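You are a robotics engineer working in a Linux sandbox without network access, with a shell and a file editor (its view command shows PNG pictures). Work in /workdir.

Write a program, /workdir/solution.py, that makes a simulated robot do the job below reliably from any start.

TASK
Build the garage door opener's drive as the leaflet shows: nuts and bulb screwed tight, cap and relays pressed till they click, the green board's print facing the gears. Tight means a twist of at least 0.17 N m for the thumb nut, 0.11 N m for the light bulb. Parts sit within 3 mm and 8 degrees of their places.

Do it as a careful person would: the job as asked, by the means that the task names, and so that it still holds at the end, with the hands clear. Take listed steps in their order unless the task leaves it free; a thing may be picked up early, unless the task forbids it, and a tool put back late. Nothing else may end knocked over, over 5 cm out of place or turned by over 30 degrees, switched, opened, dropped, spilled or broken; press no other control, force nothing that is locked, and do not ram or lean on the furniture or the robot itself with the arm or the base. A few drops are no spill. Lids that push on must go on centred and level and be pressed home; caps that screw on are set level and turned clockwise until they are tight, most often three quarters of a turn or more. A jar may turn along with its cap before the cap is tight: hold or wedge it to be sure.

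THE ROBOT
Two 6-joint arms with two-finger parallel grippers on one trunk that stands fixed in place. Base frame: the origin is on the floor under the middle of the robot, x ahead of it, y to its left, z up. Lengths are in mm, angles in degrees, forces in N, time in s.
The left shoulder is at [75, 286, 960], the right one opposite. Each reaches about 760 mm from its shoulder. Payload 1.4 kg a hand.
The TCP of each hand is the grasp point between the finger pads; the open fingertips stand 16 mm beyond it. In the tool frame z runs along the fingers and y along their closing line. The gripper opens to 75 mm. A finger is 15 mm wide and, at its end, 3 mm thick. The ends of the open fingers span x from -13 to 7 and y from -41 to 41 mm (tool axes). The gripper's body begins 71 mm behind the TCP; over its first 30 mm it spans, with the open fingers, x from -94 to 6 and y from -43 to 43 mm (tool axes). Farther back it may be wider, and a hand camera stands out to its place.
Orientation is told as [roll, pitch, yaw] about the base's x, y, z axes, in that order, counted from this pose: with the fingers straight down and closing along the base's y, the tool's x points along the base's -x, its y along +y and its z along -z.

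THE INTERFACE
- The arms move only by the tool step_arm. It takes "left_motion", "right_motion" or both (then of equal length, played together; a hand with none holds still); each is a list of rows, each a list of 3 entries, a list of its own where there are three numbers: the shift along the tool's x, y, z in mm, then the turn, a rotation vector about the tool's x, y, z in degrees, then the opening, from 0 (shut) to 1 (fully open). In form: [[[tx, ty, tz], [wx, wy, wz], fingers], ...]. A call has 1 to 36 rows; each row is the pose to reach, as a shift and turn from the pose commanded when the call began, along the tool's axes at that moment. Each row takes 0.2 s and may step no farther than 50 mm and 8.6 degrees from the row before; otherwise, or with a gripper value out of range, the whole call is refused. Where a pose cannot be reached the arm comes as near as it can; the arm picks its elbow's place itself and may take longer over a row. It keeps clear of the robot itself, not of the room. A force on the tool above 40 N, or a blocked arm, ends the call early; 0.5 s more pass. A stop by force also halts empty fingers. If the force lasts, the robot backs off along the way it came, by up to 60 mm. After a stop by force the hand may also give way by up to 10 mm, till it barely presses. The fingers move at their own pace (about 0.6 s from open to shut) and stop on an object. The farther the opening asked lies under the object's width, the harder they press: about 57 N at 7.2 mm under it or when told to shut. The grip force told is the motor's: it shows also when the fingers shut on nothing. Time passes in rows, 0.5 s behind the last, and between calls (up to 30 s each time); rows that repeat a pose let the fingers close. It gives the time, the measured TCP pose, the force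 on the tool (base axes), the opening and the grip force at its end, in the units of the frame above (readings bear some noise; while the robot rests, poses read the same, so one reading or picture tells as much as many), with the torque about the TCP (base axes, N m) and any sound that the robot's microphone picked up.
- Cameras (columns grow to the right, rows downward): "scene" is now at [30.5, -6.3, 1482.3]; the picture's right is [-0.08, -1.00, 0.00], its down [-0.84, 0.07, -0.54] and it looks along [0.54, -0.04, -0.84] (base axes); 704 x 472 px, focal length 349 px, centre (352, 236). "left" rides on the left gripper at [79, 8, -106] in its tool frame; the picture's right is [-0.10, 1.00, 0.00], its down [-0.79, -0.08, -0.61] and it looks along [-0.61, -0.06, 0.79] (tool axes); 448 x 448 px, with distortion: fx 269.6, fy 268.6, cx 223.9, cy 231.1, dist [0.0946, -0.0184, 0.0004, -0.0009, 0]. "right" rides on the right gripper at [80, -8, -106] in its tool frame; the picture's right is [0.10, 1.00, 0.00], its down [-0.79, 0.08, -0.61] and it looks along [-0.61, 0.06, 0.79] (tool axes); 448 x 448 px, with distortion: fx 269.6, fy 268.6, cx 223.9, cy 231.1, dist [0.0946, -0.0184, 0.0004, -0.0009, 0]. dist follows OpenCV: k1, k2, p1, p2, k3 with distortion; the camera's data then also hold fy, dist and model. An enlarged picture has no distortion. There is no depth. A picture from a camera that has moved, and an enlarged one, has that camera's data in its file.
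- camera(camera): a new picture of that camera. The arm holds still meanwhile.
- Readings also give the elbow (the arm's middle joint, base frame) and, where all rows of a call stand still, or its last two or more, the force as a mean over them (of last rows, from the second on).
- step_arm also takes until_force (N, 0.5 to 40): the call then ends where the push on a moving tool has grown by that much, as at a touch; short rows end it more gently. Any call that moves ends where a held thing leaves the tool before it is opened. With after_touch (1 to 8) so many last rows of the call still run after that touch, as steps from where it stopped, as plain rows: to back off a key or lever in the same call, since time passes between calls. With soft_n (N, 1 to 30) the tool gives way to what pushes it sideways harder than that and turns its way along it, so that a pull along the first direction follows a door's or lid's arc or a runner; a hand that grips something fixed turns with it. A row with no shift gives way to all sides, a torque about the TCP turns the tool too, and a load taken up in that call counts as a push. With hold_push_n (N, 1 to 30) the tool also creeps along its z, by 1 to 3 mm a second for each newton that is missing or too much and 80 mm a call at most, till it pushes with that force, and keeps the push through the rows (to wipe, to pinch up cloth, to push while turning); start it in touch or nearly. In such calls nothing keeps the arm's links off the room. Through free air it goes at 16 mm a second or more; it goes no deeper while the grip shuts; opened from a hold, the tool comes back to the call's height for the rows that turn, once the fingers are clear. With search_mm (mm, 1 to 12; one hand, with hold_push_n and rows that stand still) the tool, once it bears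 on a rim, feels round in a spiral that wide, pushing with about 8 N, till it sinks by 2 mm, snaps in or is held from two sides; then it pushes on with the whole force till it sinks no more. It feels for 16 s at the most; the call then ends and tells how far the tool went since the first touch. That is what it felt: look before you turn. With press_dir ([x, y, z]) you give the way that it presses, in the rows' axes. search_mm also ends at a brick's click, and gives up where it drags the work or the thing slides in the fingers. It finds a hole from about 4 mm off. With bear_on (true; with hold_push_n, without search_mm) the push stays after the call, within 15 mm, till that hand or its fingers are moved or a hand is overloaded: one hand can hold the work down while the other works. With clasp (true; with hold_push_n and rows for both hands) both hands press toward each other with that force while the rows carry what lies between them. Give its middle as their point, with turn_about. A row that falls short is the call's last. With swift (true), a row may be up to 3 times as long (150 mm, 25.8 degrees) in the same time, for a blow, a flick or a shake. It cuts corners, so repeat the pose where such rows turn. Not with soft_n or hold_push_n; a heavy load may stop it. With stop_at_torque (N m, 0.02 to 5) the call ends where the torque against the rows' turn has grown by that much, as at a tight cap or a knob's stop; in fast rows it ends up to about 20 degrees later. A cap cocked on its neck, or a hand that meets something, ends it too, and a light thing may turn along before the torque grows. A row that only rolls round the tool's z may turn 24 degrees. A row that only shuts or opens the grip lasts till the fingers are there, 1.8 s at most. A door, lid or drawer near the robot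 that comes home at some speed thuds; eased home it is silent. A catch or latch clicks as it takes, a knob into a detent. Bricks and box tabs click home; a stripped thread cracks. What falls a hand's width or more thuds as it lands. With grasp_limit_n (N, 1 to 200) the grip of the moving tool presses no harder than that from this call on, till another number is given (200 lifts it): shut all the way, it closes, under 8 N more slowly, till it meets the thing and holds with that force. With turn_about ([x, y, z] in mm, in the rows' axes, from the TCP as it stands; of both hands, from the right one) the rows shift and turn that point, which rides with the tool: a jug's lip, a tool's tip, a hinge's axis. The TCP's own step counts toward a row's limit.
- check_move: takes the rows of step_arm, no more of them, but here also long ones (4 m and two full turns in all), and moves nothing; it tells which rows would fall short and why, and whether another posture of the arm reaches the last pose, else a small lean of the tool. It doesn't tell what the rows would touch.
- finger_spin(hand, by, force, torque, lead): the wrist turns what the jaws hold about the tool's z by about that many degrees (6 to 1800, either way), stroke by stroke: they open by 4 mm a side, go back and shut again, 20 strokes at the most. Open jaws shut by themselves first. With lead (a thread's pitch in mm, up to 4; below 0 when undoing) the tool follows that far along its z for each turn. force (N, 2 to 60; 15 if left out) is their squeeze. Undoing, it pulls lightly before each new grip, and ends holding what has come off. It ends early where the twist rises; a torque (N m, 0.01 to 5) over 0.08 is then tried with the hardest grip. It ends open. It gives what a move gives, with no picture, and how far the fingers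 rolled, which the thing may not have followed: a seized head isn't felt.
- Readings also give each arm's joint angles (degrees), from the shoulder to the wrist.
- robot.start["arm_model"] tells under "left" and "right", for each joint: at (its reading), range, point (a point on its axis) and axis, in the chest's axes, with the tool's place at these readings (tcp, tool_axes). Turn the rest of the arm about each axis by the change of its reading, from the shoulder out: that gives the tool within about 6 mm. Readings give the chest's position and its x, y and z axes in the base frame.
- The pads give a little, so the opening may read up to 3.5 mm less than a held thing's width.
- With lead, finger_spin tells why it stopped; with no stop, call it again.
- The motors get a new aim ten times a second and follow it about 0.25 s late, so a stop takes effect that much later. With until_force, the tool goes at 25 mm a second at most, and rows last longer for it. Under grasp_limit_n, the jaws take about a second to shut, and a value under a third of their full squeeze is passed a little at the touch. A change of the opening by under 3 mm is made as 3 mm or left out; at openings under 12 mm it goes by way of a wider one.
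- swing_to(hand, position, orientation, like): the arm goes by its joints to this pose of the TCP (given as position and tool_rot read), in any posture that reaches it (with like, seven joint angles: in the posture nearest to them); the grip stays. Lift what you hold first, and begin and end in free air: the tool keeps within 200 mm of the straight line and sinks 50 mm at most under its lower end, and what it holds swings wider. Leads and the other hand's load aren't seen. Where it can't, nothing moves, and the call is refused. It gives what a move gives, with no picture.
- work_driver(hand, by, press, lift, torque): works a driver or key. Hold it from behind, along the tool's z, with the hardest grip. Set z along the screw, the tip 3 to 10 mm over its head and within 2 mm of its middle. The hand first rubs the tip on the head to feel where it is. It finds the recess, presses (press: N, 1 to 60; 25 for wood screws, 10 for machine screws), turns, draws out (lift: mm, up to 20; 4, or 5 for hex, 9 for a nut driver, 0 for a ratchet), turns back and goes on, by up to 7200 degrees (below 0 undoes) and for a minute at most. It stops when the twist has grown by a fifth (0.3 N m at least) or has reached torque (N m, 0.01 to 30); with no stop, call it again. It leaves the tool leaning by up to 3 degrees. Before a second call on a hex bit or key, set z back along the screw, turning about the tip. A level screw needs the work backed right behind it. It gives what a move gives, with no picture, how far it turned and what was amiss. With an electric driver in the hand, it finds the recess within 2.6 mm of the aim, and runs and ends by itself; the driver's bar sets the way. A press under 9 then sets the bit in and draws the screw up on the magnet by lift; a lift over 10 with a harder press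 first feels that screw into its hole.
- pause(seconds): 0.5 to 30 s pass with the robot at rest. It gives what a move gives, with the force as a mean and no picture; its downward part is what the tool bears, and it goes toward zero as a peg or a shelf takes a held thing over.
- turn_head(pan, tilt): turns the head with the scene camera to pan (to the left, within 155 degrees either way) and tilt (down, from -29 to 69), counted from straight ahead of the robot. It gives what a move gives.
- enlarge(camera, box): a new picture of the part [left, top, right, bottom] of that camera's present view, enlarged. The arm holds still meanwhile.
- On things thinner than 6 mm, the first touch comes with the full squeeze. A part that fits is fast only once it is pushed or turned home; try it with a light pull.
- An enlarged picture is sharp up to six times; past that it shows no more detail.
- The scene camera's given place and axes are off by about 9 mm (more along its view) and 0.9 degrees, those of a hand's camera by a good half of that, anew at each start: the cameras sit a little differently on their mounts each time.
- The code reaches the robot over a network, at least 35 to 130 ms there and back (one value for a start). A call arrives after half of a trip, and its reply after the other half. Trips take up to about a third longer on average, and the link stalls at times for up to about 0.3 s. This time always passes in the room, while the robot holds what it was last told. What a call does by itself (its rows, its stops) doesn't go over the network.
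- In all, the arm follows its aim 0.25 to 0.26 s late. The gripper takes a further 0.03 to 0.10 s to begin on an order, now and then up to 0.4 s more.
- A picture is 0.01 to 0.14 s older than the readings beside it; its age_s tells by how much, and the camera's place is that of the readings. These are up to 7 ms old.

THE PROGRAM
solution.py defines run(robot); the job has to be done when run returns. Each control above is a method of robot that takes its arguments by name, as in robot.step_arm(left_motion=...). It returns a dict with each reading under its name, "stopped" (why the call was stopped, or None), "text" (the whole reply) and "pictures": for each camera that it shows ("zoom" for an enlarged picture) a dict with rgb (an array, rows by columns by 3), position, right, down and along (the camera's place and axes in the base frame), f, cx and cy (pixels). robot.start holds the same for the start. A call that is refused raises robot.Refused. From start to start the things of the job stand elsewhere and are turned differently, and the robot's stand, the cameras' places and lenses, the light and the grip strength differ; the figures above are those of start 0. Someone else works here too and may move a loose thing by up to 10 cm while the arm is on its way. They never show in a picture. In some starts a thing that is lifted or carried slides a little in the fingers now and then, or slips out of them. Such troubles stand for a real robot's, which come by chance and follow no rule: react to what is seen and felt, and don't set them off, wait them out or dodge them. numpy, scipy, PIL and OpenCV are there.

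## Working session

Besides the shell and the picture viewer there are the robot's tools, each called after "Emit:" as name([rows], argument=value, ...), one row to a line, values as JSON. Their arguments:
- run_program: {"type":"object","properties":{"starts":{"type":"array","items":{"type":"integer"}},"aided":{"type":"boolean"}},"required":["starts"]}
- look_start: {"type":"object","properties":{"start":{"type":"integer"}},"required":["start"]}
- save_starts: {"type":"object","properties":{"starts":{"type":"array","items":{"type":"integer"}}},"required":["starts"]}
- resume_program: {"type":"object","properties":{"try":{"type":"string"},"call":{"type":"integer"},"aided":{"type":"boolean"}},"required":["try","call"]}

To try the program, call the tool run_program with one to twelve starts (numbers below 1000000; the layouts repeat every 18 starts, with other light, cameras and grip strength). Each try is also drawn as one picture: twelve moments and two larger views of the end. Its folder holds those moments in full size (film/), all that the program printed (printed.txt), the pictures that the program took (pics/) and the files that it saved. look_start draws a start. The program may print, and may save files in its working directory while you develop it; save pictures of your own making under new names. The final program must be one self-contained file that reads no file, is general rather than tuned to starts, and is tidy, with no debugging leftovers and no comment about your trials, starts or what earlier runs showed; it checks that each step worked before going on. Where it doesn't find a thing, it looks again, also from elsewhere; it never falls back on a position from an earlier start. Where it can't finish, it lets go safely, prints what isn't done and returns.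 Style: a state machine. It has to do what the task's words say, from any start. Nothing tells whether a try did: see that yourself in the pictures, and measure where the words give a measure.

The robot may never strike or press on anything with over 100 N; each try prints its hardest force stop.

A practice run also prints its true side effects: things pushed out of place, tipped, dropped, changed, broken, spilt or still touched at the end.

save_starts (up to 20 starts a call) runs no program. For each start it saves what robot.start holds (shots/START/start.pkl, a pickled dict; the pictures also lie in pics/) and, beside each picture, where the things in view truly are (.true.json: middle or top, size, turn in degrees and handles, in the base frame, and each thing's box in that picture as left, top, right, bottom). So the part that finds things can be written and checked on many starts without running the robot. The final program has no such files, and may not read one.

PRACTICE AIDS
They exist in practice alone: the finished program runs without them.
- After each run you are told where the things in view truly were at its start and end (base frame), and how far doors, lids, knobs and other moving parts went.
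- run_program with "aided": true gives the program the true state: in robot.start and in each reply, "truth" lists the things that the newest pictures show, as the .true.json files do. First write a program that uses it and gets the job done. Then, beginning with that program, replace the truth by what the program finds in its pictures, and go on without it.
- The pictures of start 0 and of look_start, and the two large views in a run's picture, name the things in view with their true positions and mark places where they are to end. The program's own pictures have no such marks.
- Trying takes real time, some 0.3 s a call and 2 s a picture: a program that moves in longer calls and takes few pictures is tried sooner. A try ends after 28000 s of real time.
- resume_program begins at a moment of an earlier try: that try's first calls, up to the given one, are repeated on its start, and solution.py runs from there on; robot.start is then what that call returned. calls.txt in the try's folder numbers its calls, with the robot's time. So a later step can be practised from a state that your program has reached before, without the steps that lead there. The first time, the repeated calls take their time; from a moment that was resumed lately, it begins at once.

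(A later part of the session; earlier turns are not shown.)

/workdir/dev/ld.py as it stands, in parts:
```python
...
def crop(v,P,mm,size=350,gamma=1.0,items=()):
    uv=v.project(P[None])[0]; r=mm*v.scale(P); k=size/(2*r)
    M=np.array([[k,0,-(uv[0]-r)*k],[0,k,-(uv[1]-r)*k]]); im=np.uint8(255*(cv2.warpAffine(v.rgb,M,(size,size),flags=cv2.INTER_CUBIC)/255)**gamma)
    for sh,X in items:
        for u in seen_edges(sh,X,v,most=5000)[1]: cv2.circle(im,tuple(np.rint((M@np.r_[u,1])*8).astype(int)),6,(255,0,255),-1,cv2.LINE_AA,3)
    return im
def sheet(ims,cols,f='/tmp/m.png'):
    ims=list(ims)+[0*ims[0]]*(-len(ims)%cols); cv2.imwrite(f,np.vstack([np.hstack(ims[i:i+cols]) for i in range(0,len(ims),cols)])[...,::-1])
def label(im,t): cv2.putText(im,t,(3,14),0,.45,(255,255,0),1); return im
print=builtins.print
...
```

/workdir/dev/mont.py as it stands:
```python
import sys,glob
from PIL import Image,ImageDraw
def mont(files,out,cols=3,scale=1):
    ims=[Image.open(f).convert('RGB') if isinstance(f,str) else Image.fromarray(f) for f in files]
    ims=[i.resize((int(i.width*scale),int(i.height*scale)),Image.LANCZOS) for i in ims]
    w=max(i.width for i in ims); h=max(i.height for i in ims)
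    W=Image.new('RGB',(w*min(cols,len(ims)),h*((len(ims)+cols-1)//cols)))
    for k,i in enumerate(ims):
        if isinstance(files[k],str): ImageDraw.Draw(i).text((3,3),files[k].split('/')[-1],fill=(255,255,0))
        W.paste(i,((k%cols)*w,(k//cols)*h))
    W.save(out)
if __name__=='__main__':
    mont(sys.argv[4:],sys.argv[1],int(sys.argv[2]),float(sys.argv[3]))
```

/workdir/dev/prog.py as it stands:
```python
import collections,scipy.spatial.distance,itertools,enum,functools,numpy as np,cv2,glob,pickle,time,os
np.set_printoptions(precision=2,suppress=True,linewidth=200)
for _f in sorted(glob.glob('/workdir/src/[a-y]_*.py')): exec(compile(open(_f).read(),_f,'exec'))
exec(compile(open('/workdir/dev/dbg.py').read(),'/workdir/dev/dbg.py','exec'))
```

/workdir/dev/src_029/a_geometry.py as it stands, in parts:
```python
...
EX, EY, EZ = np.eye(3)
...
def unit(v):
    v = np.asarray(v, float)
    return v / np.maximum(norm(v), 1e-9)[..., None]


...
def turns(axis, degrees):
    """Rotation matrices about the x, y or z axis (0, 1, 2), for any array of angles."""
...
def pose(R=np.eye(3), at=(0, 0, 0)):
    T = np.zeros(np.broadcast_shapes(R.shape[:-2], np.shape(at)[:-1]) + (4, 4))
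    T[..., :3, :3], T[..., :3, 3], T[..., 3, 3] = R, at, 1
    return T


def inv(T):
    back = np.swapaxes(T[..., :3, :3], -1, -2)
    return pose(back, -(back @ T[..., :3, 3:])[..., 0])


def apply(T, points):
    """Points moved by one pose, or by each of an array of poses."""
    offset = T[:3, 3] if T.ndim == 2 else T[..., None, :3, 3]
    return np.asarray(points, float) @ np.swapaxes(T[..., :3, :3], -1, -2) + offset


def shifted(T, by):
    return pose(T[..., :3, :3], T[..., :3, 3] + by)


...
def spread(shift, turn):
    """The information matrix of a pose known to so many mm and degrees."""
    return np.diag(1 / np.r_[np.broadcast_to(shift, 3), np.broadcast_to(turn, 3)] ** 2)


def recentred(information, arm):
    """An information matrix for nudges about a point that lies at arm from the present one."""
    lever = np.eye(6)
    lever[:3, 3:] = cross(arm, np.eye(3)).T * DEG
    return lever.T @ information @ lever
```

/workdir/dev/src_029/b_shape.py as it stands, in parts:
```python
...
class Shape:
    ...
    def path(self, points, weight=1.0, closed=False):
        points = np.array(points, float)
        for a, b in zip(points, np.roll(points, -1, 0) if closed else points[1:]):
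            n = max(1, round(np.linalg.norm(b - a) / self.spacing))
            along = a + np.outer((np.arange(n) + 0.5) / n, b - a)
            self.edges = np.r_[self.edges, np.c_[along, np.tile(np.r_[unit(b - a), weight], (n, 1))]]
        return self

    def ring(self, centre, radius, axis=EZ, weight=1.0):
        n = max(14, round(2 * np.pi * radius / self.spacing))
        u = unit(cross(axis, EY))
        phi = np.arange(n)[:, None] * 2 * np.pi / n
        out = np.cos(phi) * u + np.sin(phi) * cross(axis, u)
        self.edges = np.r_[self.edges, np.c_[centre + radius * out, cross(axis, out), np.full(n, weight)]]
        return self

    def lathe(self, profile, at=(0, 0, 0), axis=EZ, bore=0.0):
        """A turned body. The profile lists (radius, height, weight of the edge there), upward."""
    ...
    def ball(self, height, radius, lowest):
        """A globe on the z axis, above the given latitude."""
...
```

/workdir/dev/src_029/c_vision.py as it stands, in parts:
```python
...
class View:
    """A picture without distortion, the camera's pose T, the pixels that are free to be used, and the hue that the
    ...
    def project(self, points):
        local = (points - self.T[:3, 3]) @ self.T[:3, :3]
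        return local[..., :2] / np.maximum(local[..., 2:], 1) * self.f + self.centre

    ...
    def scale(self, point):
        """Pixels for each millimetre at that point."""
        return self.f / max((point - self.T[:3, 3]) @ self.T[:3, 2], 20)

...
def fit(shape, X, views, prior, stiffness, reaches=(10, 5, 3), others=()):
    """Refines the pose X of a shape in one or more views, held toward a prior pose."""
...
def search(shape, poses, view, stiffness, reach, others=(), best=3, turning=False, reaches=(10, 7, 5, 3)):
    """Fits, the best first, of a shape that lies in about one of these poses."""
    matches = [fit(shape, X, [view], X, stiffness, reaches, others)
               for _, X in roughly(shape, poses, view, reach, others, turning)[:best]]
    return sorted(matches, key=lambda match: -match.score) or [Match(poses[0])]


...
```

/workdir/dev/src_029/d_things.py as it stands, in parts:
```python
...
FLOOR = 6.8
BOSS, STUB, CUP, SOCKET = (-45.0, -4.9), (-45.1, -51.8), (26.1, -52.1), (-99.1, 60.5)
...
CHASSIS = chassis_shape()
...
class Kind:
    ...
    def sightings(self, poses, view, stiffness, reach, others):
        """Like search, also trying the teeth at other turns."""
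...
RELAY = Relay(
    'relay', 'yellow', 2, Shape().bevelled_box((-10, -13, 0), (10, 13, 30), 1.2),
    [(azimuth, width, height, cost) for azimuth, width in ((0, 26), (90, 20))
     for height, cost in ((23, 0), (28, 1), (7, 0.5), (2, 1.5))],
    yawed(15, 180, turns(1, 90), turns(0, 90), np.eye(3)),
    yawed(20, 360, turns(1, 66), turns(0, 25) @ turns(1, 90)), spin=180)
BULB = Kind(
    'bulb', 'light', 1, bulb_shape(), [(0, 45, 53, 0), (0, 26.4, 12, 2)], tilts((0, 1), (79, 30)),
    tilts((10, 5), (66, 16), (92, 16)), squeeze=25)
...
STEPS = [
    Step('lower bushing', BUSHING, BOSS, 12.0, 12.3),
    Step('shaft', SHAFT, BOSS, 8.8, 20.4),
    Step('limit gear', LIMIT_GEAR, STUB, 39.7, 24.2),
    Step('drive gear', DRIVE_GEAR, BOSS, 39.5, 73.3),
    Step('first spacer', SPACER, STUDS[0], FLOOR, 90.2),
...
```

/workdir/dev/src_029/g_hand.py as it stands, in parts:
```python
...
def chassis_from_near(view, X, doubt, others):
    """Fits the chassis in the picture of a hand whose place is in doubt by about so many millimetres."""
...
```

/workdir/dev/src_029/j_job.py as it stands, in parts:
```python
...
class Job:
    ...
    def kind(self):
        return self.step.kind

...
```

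View /tmp/m.png

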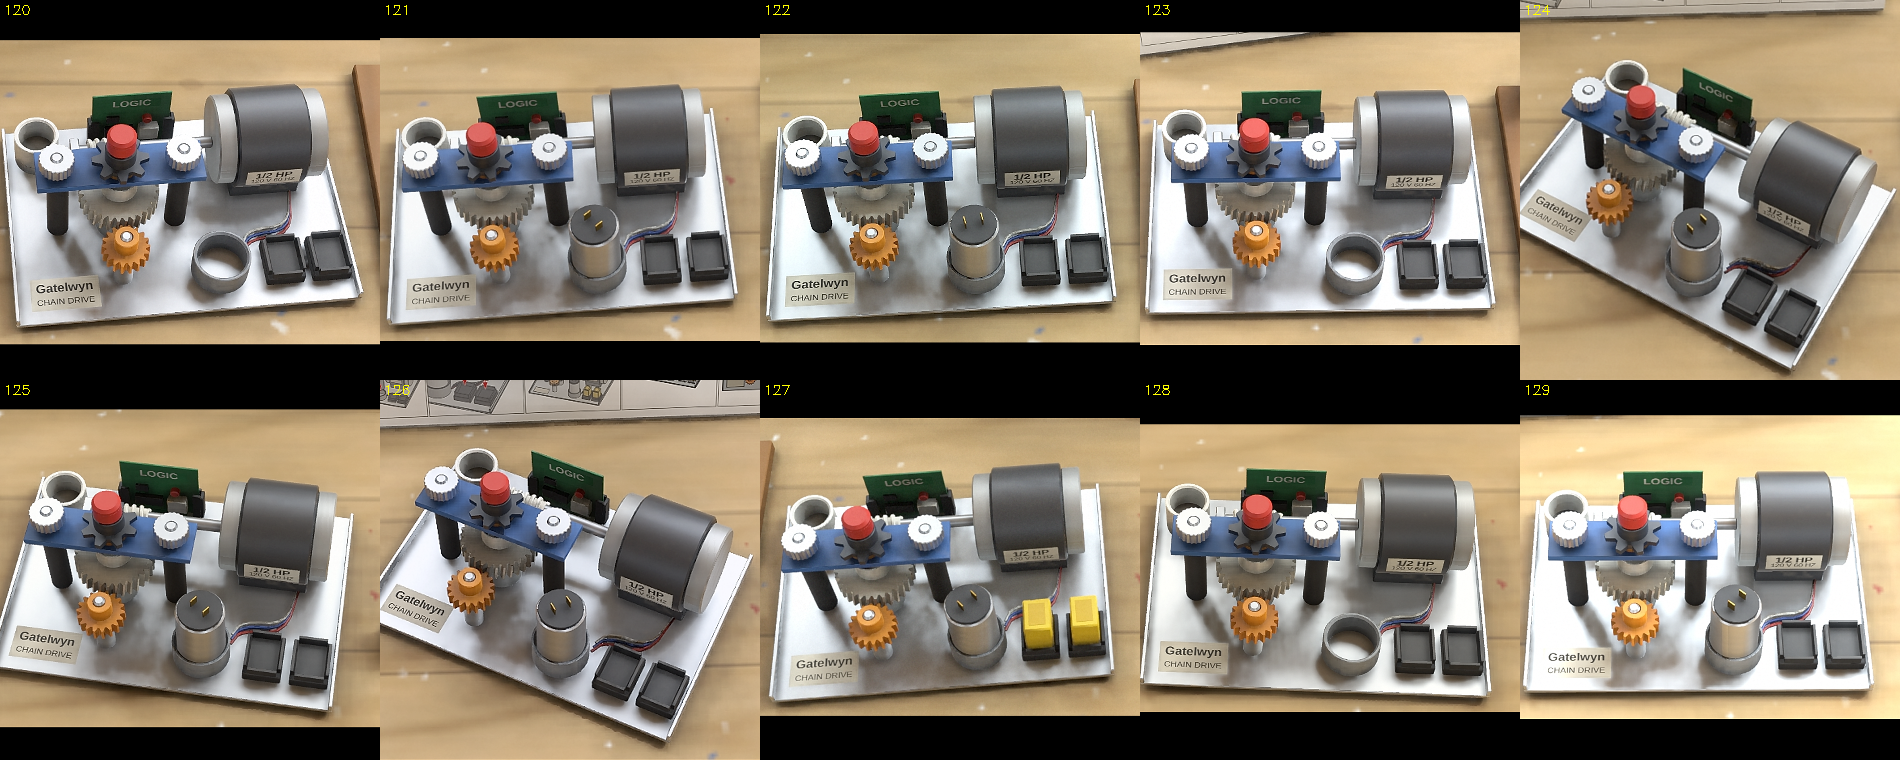

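View /tmp/n.png

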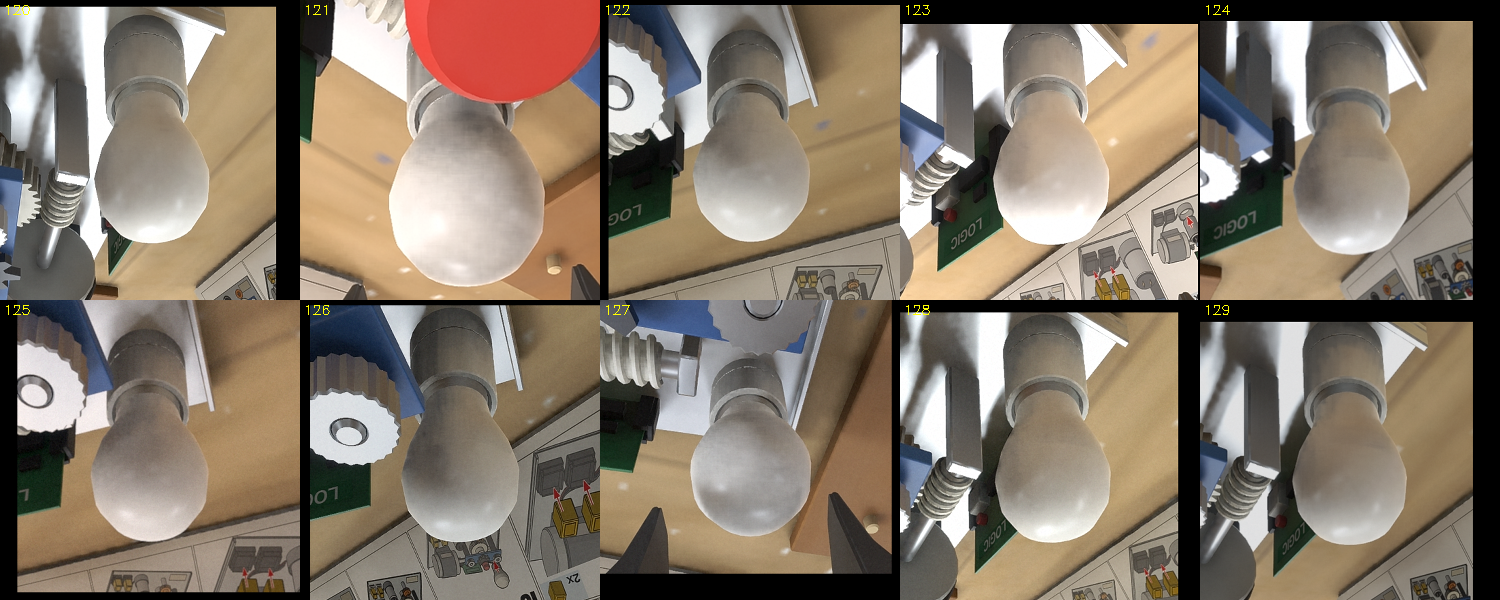

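```bash
cd /workdir/dev; export OMP_NUM_THREADS=1; cat > /tmp/e.py <<'E'
from ld import *
np.set_printoptions(precision=1,suppress=True,linewidth=200)
ch={120:(508,-90,-85),121:(514,72,-86),122:(525,59,-87),123:(532,-45,-90),124:(503,-22,-121),125:(498,41,-98),126:(517,-10,-116),127:(485,142,-86),128:(536,-65,-92),129:(540,-20,-90)}
def load(f,steady):
    p=json.load(open(f)); p['rgb']=np.array(Image.open(f[:-5]+'.png').convert('RGB')); return View(p,steady)
SOCK=Shape(1.0).lathe([(17,FLOOR,1),(17,35.15,1)],(0,0,0),bore=13.4).ring((0,0,35.15),13.4)
A,B=[],[]
for s,(x,y,yaw) in ch.items():
    P=sorted(glob.glob(f'/workdir/runs/029_start{s}/pics/*_zoom.json'),key=lambda p:int(os.path.basename(p).split('_')[0]))
    X0=pose(turns(2,yaw),(x,y,740)); got=[]
    for f in [p for p in P if json.load(open(p))['position'][2]>1400][::-1][:14]:
        v=load(f,True); c=apply(X0,(0,0,30)); uv=v.project(c[None])[0]
        if abs(uv/np.array(v.free.shape[::-1])-.5).max()>.12 or v.scale(c)<1.4: continue
        m=search(CHASSIS,[X0],v,spread(15,2),30*v.scale(c),[(st.kind.shape,X0@st.seat) for st in STEPS[:-1]])[0]
        if m.score<.55: continue
        m=fit(CHASSIS,m.X,[v],m.X,spread(15,2),(5,3,3),[(st.kind.shape,m.X@st.seat) for st in STEPS[:-1]])
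        for st in STEPS[-3:-1]:
            seat=m.X@st.seat; mid=apply(seat,RELAY.middle)
            k=RELAY.sightings([seat],v,recentred(spread((.3,.3,4),.5),seat[:3,3]-mid),5*v.scale(mid),[(CHASSIS,m.X)]+[(t.kind.shape,m.X@t.seat) for t in STEPS[:-1] if t is not st])[0]
            got.append((round(k.score,2),(inv(seat)@k.X)[:3,3]))
        A.append(label(crop(v,apply(m.X,(70,-45,30)),62,300,.85),str(s))); break
    w,z=load(P[-2],False),load(P[-1],False)
    # socket and bulb, each fitted in the same enlarged picture
    m=chassis_from_near(w,X0,20.0,[(st.kind.shape,X0@st.seat) for st in STEPS]); best=None
    both=Shape(1.0).lathe([(17,FLOOR,1),(17,35.15,1)],(0,0,0),bore=13.4).ring((0,0,35.15),13.4).lathe([(13.2,35,0),(13.2,38.3,.7),(15.86,48.4,0),(19.5,58.2,0)]).ball(69.47,22.5,-30)
    S=m.X@pose(at=(*SOCKET,0)); ray=unit(S[:3,3]-z.T[:3,3]); hide=[(st.kind.shape,m.X@st.seat) for st in STEPS[:-1]] if s!=121 else []
    k=search(both,[shifted(S,d*ray) for d in (-40,-25,-12,0,12)],z,recentred(spread(10,2),-40*EZ),20*z.scale(S[:3,3]),hide,best=4,reaches=(16,11,7,5,3))[0]
    seat=k.X@pose(at=16.4*EZ); mid=apply(seat,BULB.middle); line=spread((.02,.02,5),.01)
    a=fit(SOCK,k.X,[z],k.X,line,(12,8,5,3),hide+[(BULB.shape,seat)]); b=fit(BULB.shape,seat,[z],seat,line,(12,8,5,3),hide+[(SOCK,k.X)])
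    print(s,'relays',*got,'| bulb',round(k.score,2),round(a.score,2),round(b.score,2),'over its seat',round((inv(a.X)@b.X)[2,3]-16.4,1)); B.append(label(crop(z,mid,55,300,.9,[(both,k.X)]),str(s)))
sheet(A,5,'/tmp/m.png'); sheet(B,5,'/tmp/n.png')
E
PYTHONPATH=$PYTHONPATH:. python /tmp/e.py
```

```text
120 relays (np.float64(0.45), array([-6.2, -4.7, -0.7])) (np.float64(0.44), array([-4.3,  6.2,  2.4])) | bulb 0.73 0.8 0.65 over its seat 0.1
121 relays (np.float64(0.64), array([ 0.2,  1.1, -0.2])) (np.float64(0.69), array([0.3, 0.4, 0.2])) | bulb 0.52 0.36 0.71 over its seat 0.2
122 relays (np.float64(0.68), array([0.2, 0.6, 0.5])) (np.float64(0.7), array([0.4, 0.5, 0.3])) | bulb 0.74 0.79 0.69 over its seat 0.3
123 relays (np.float64(0.62), array([0.4, 0.7, 0.2])) (np.float64(0.66), array([ 0.6,  0.6, -0.1])) | bulb 0.73 0.76 0.68 over its seat 0.1
124 relays (np.float64(0.66), array([-0.2,  0.8, -0. ])) (np.float64(0.63), array([0. , 0. , 1.1])) | bulb 0.65 0.67 0.61 over its seat 0.1
125 relays (np.float64(0.65), array([-0.1,  0.5,  0.4])) (np.float64(0.64), array([0. , 0.5, 0.2])) | bulb 0.67 0.72 0.64 over its seat 0.2
126 relays (np.float64(0.69), array([-0.1,  0.7, -0. ])) (np.float64(0.61), array([-0.1,  0. ,  1.1])) | bulb 0.64 0.62 0.69 over its seat 0.1
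127 relays | bulb 0.69 0.76 0.61 over its seat 0.2
128 relays (np.float64(0.65), array([0.3, 0.6, 0.3])) (np.float64(0.65), array([ 0.5,  0.7, -0.3])) | bulb 0.73 0.75 0.71 over its seat 0.1
129 relays (np.float64(0.6), array([0.4, 0.8, 0.7])) (np.float64(0.62), array([ 0.5,  0.5, -0.2])) | bulb 0.7 0.72 0.7 over its seat 0.1
```

View /tmp/m.png

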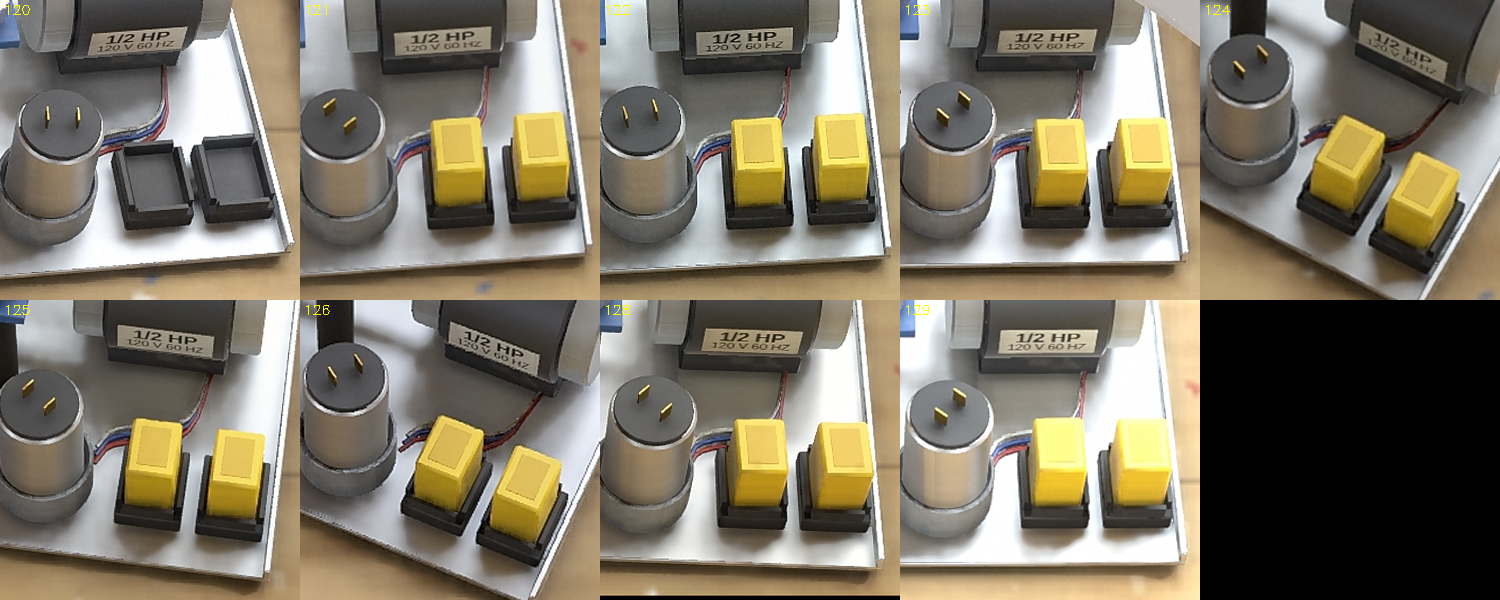

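View /tmp/n.png

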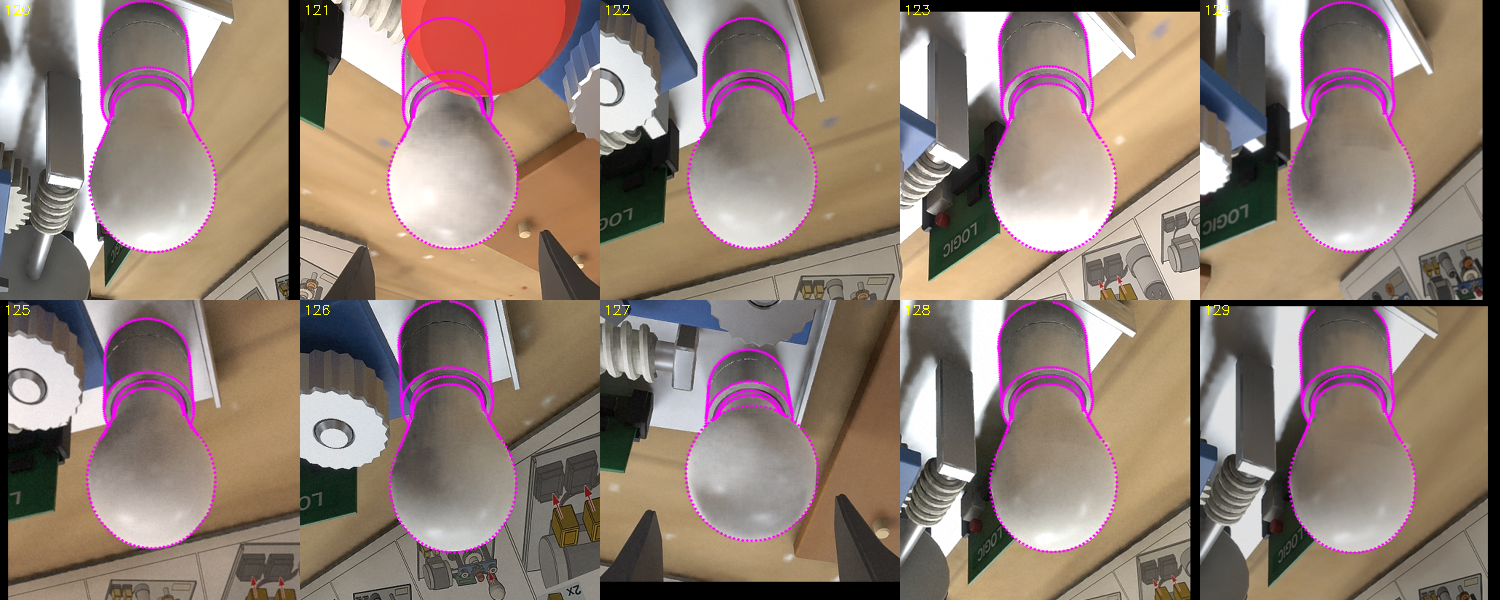

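```bash
cd /workdir/dev; export OMP_NUM_THREADS=1; cat > /tmp/f.py <<'E'
from ld import *
def load(f,steady):
    p=json.load(open(f)); p['rgb']=np.array(Image.open(f[:-5]+'.png').convert('RGB')); return View(p,steady)
P=sorted(glob.glob('/workdir/runs/029_start120/pics/*_zoom.json'),key=lambda p:int(os.path.basename(p).split('_')[0]))
X0=pose(turns(2,-85),(508,-90,740)); A=[]
for f in [p for p in P if json.load(open(p))['position'][2]>1400][::-1][:6]:
    A.append(label(crop(load(f,True),apply(X0,(70,-45,30)),75,300,.85),os.path.basename(f)))
sheet(A,6)
E
PYTHONPATH=$PYTHONPATH:. python /tmp/f.py; cd ..; grep -nE "debug|open\(|pickle|truth|/workdir|start ?[0-9]|trial|TODO|import " solution.py; grep -n "print(" solution.py; python -m pyflakes solution.py 2>&1 | head; head -30 solution.py; ls solution.py
```

```text
8:import collections
9:import enum
10:import functools
11:import itertools
13:import cv2
14:import numpy as np
15:import scipy.spatial.distance
2094:        print('not done: ' + ', '.join(step.name for step in self.todo) if self.todo else 'the drive is built')
2098:        print(f'{self.step.name if self.step else "setting up"}: {trouble}')
python3.13: No module named pyflakes
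"""Builds the garage door opener's drive with two arms, part by part in the leaflet's order.

The chassis, the trays and the parts are found by fitting their shapes to the edges in the cameras' pictures. The
same pictures teach where the hands truly are. Each part is looked at closely, taken, passed from hand to hand if
it lies the wrong way round, seated, pressed or screwed home, and looked at again before the next one is begun.
Lengths are in mm, angles in degrees, forces in N; a pose is a 4 x 4 matrix in the base frame.
"""
import collections
import enum
import functools
import itertools

import cv2
import numpy as np
import scipy.spatial.distance

# ---------------------------------------------------------------------------------------------
# Geometry: poses are 4 x 4 matrices, lengths are in mm and angles in degrees
# ---------------------------------------------------------------------------------------------
EX, EY, EZ = np.eye(3)
DEG = np.pi / 180
FINGERS_DOWN = np.diag([-1.0, 1.0, -1.0])


def norm(v):
    return np.linalg.norm(v, axis=-1)


def unit(v):
    v = np.asarray(v, float)
solution.py
```

View /tmp/m.png

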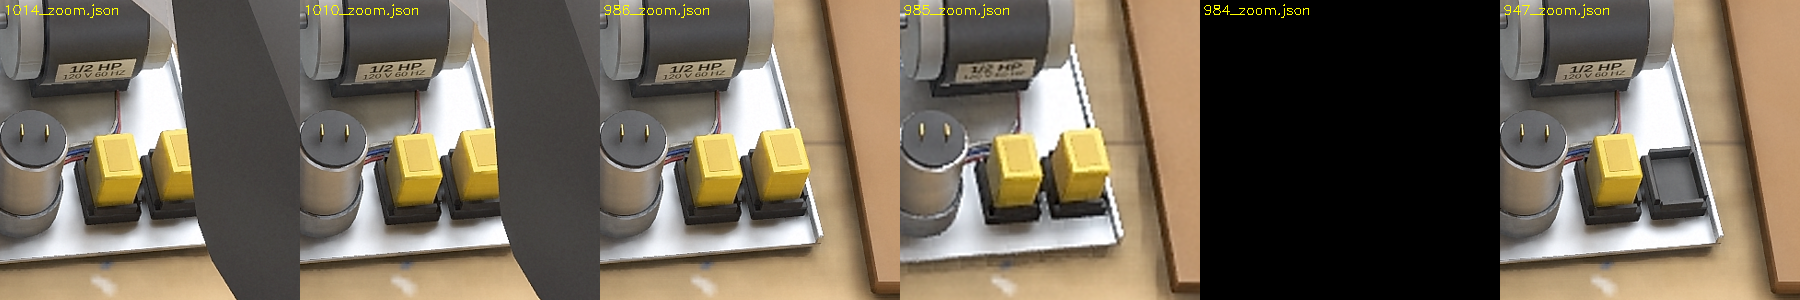

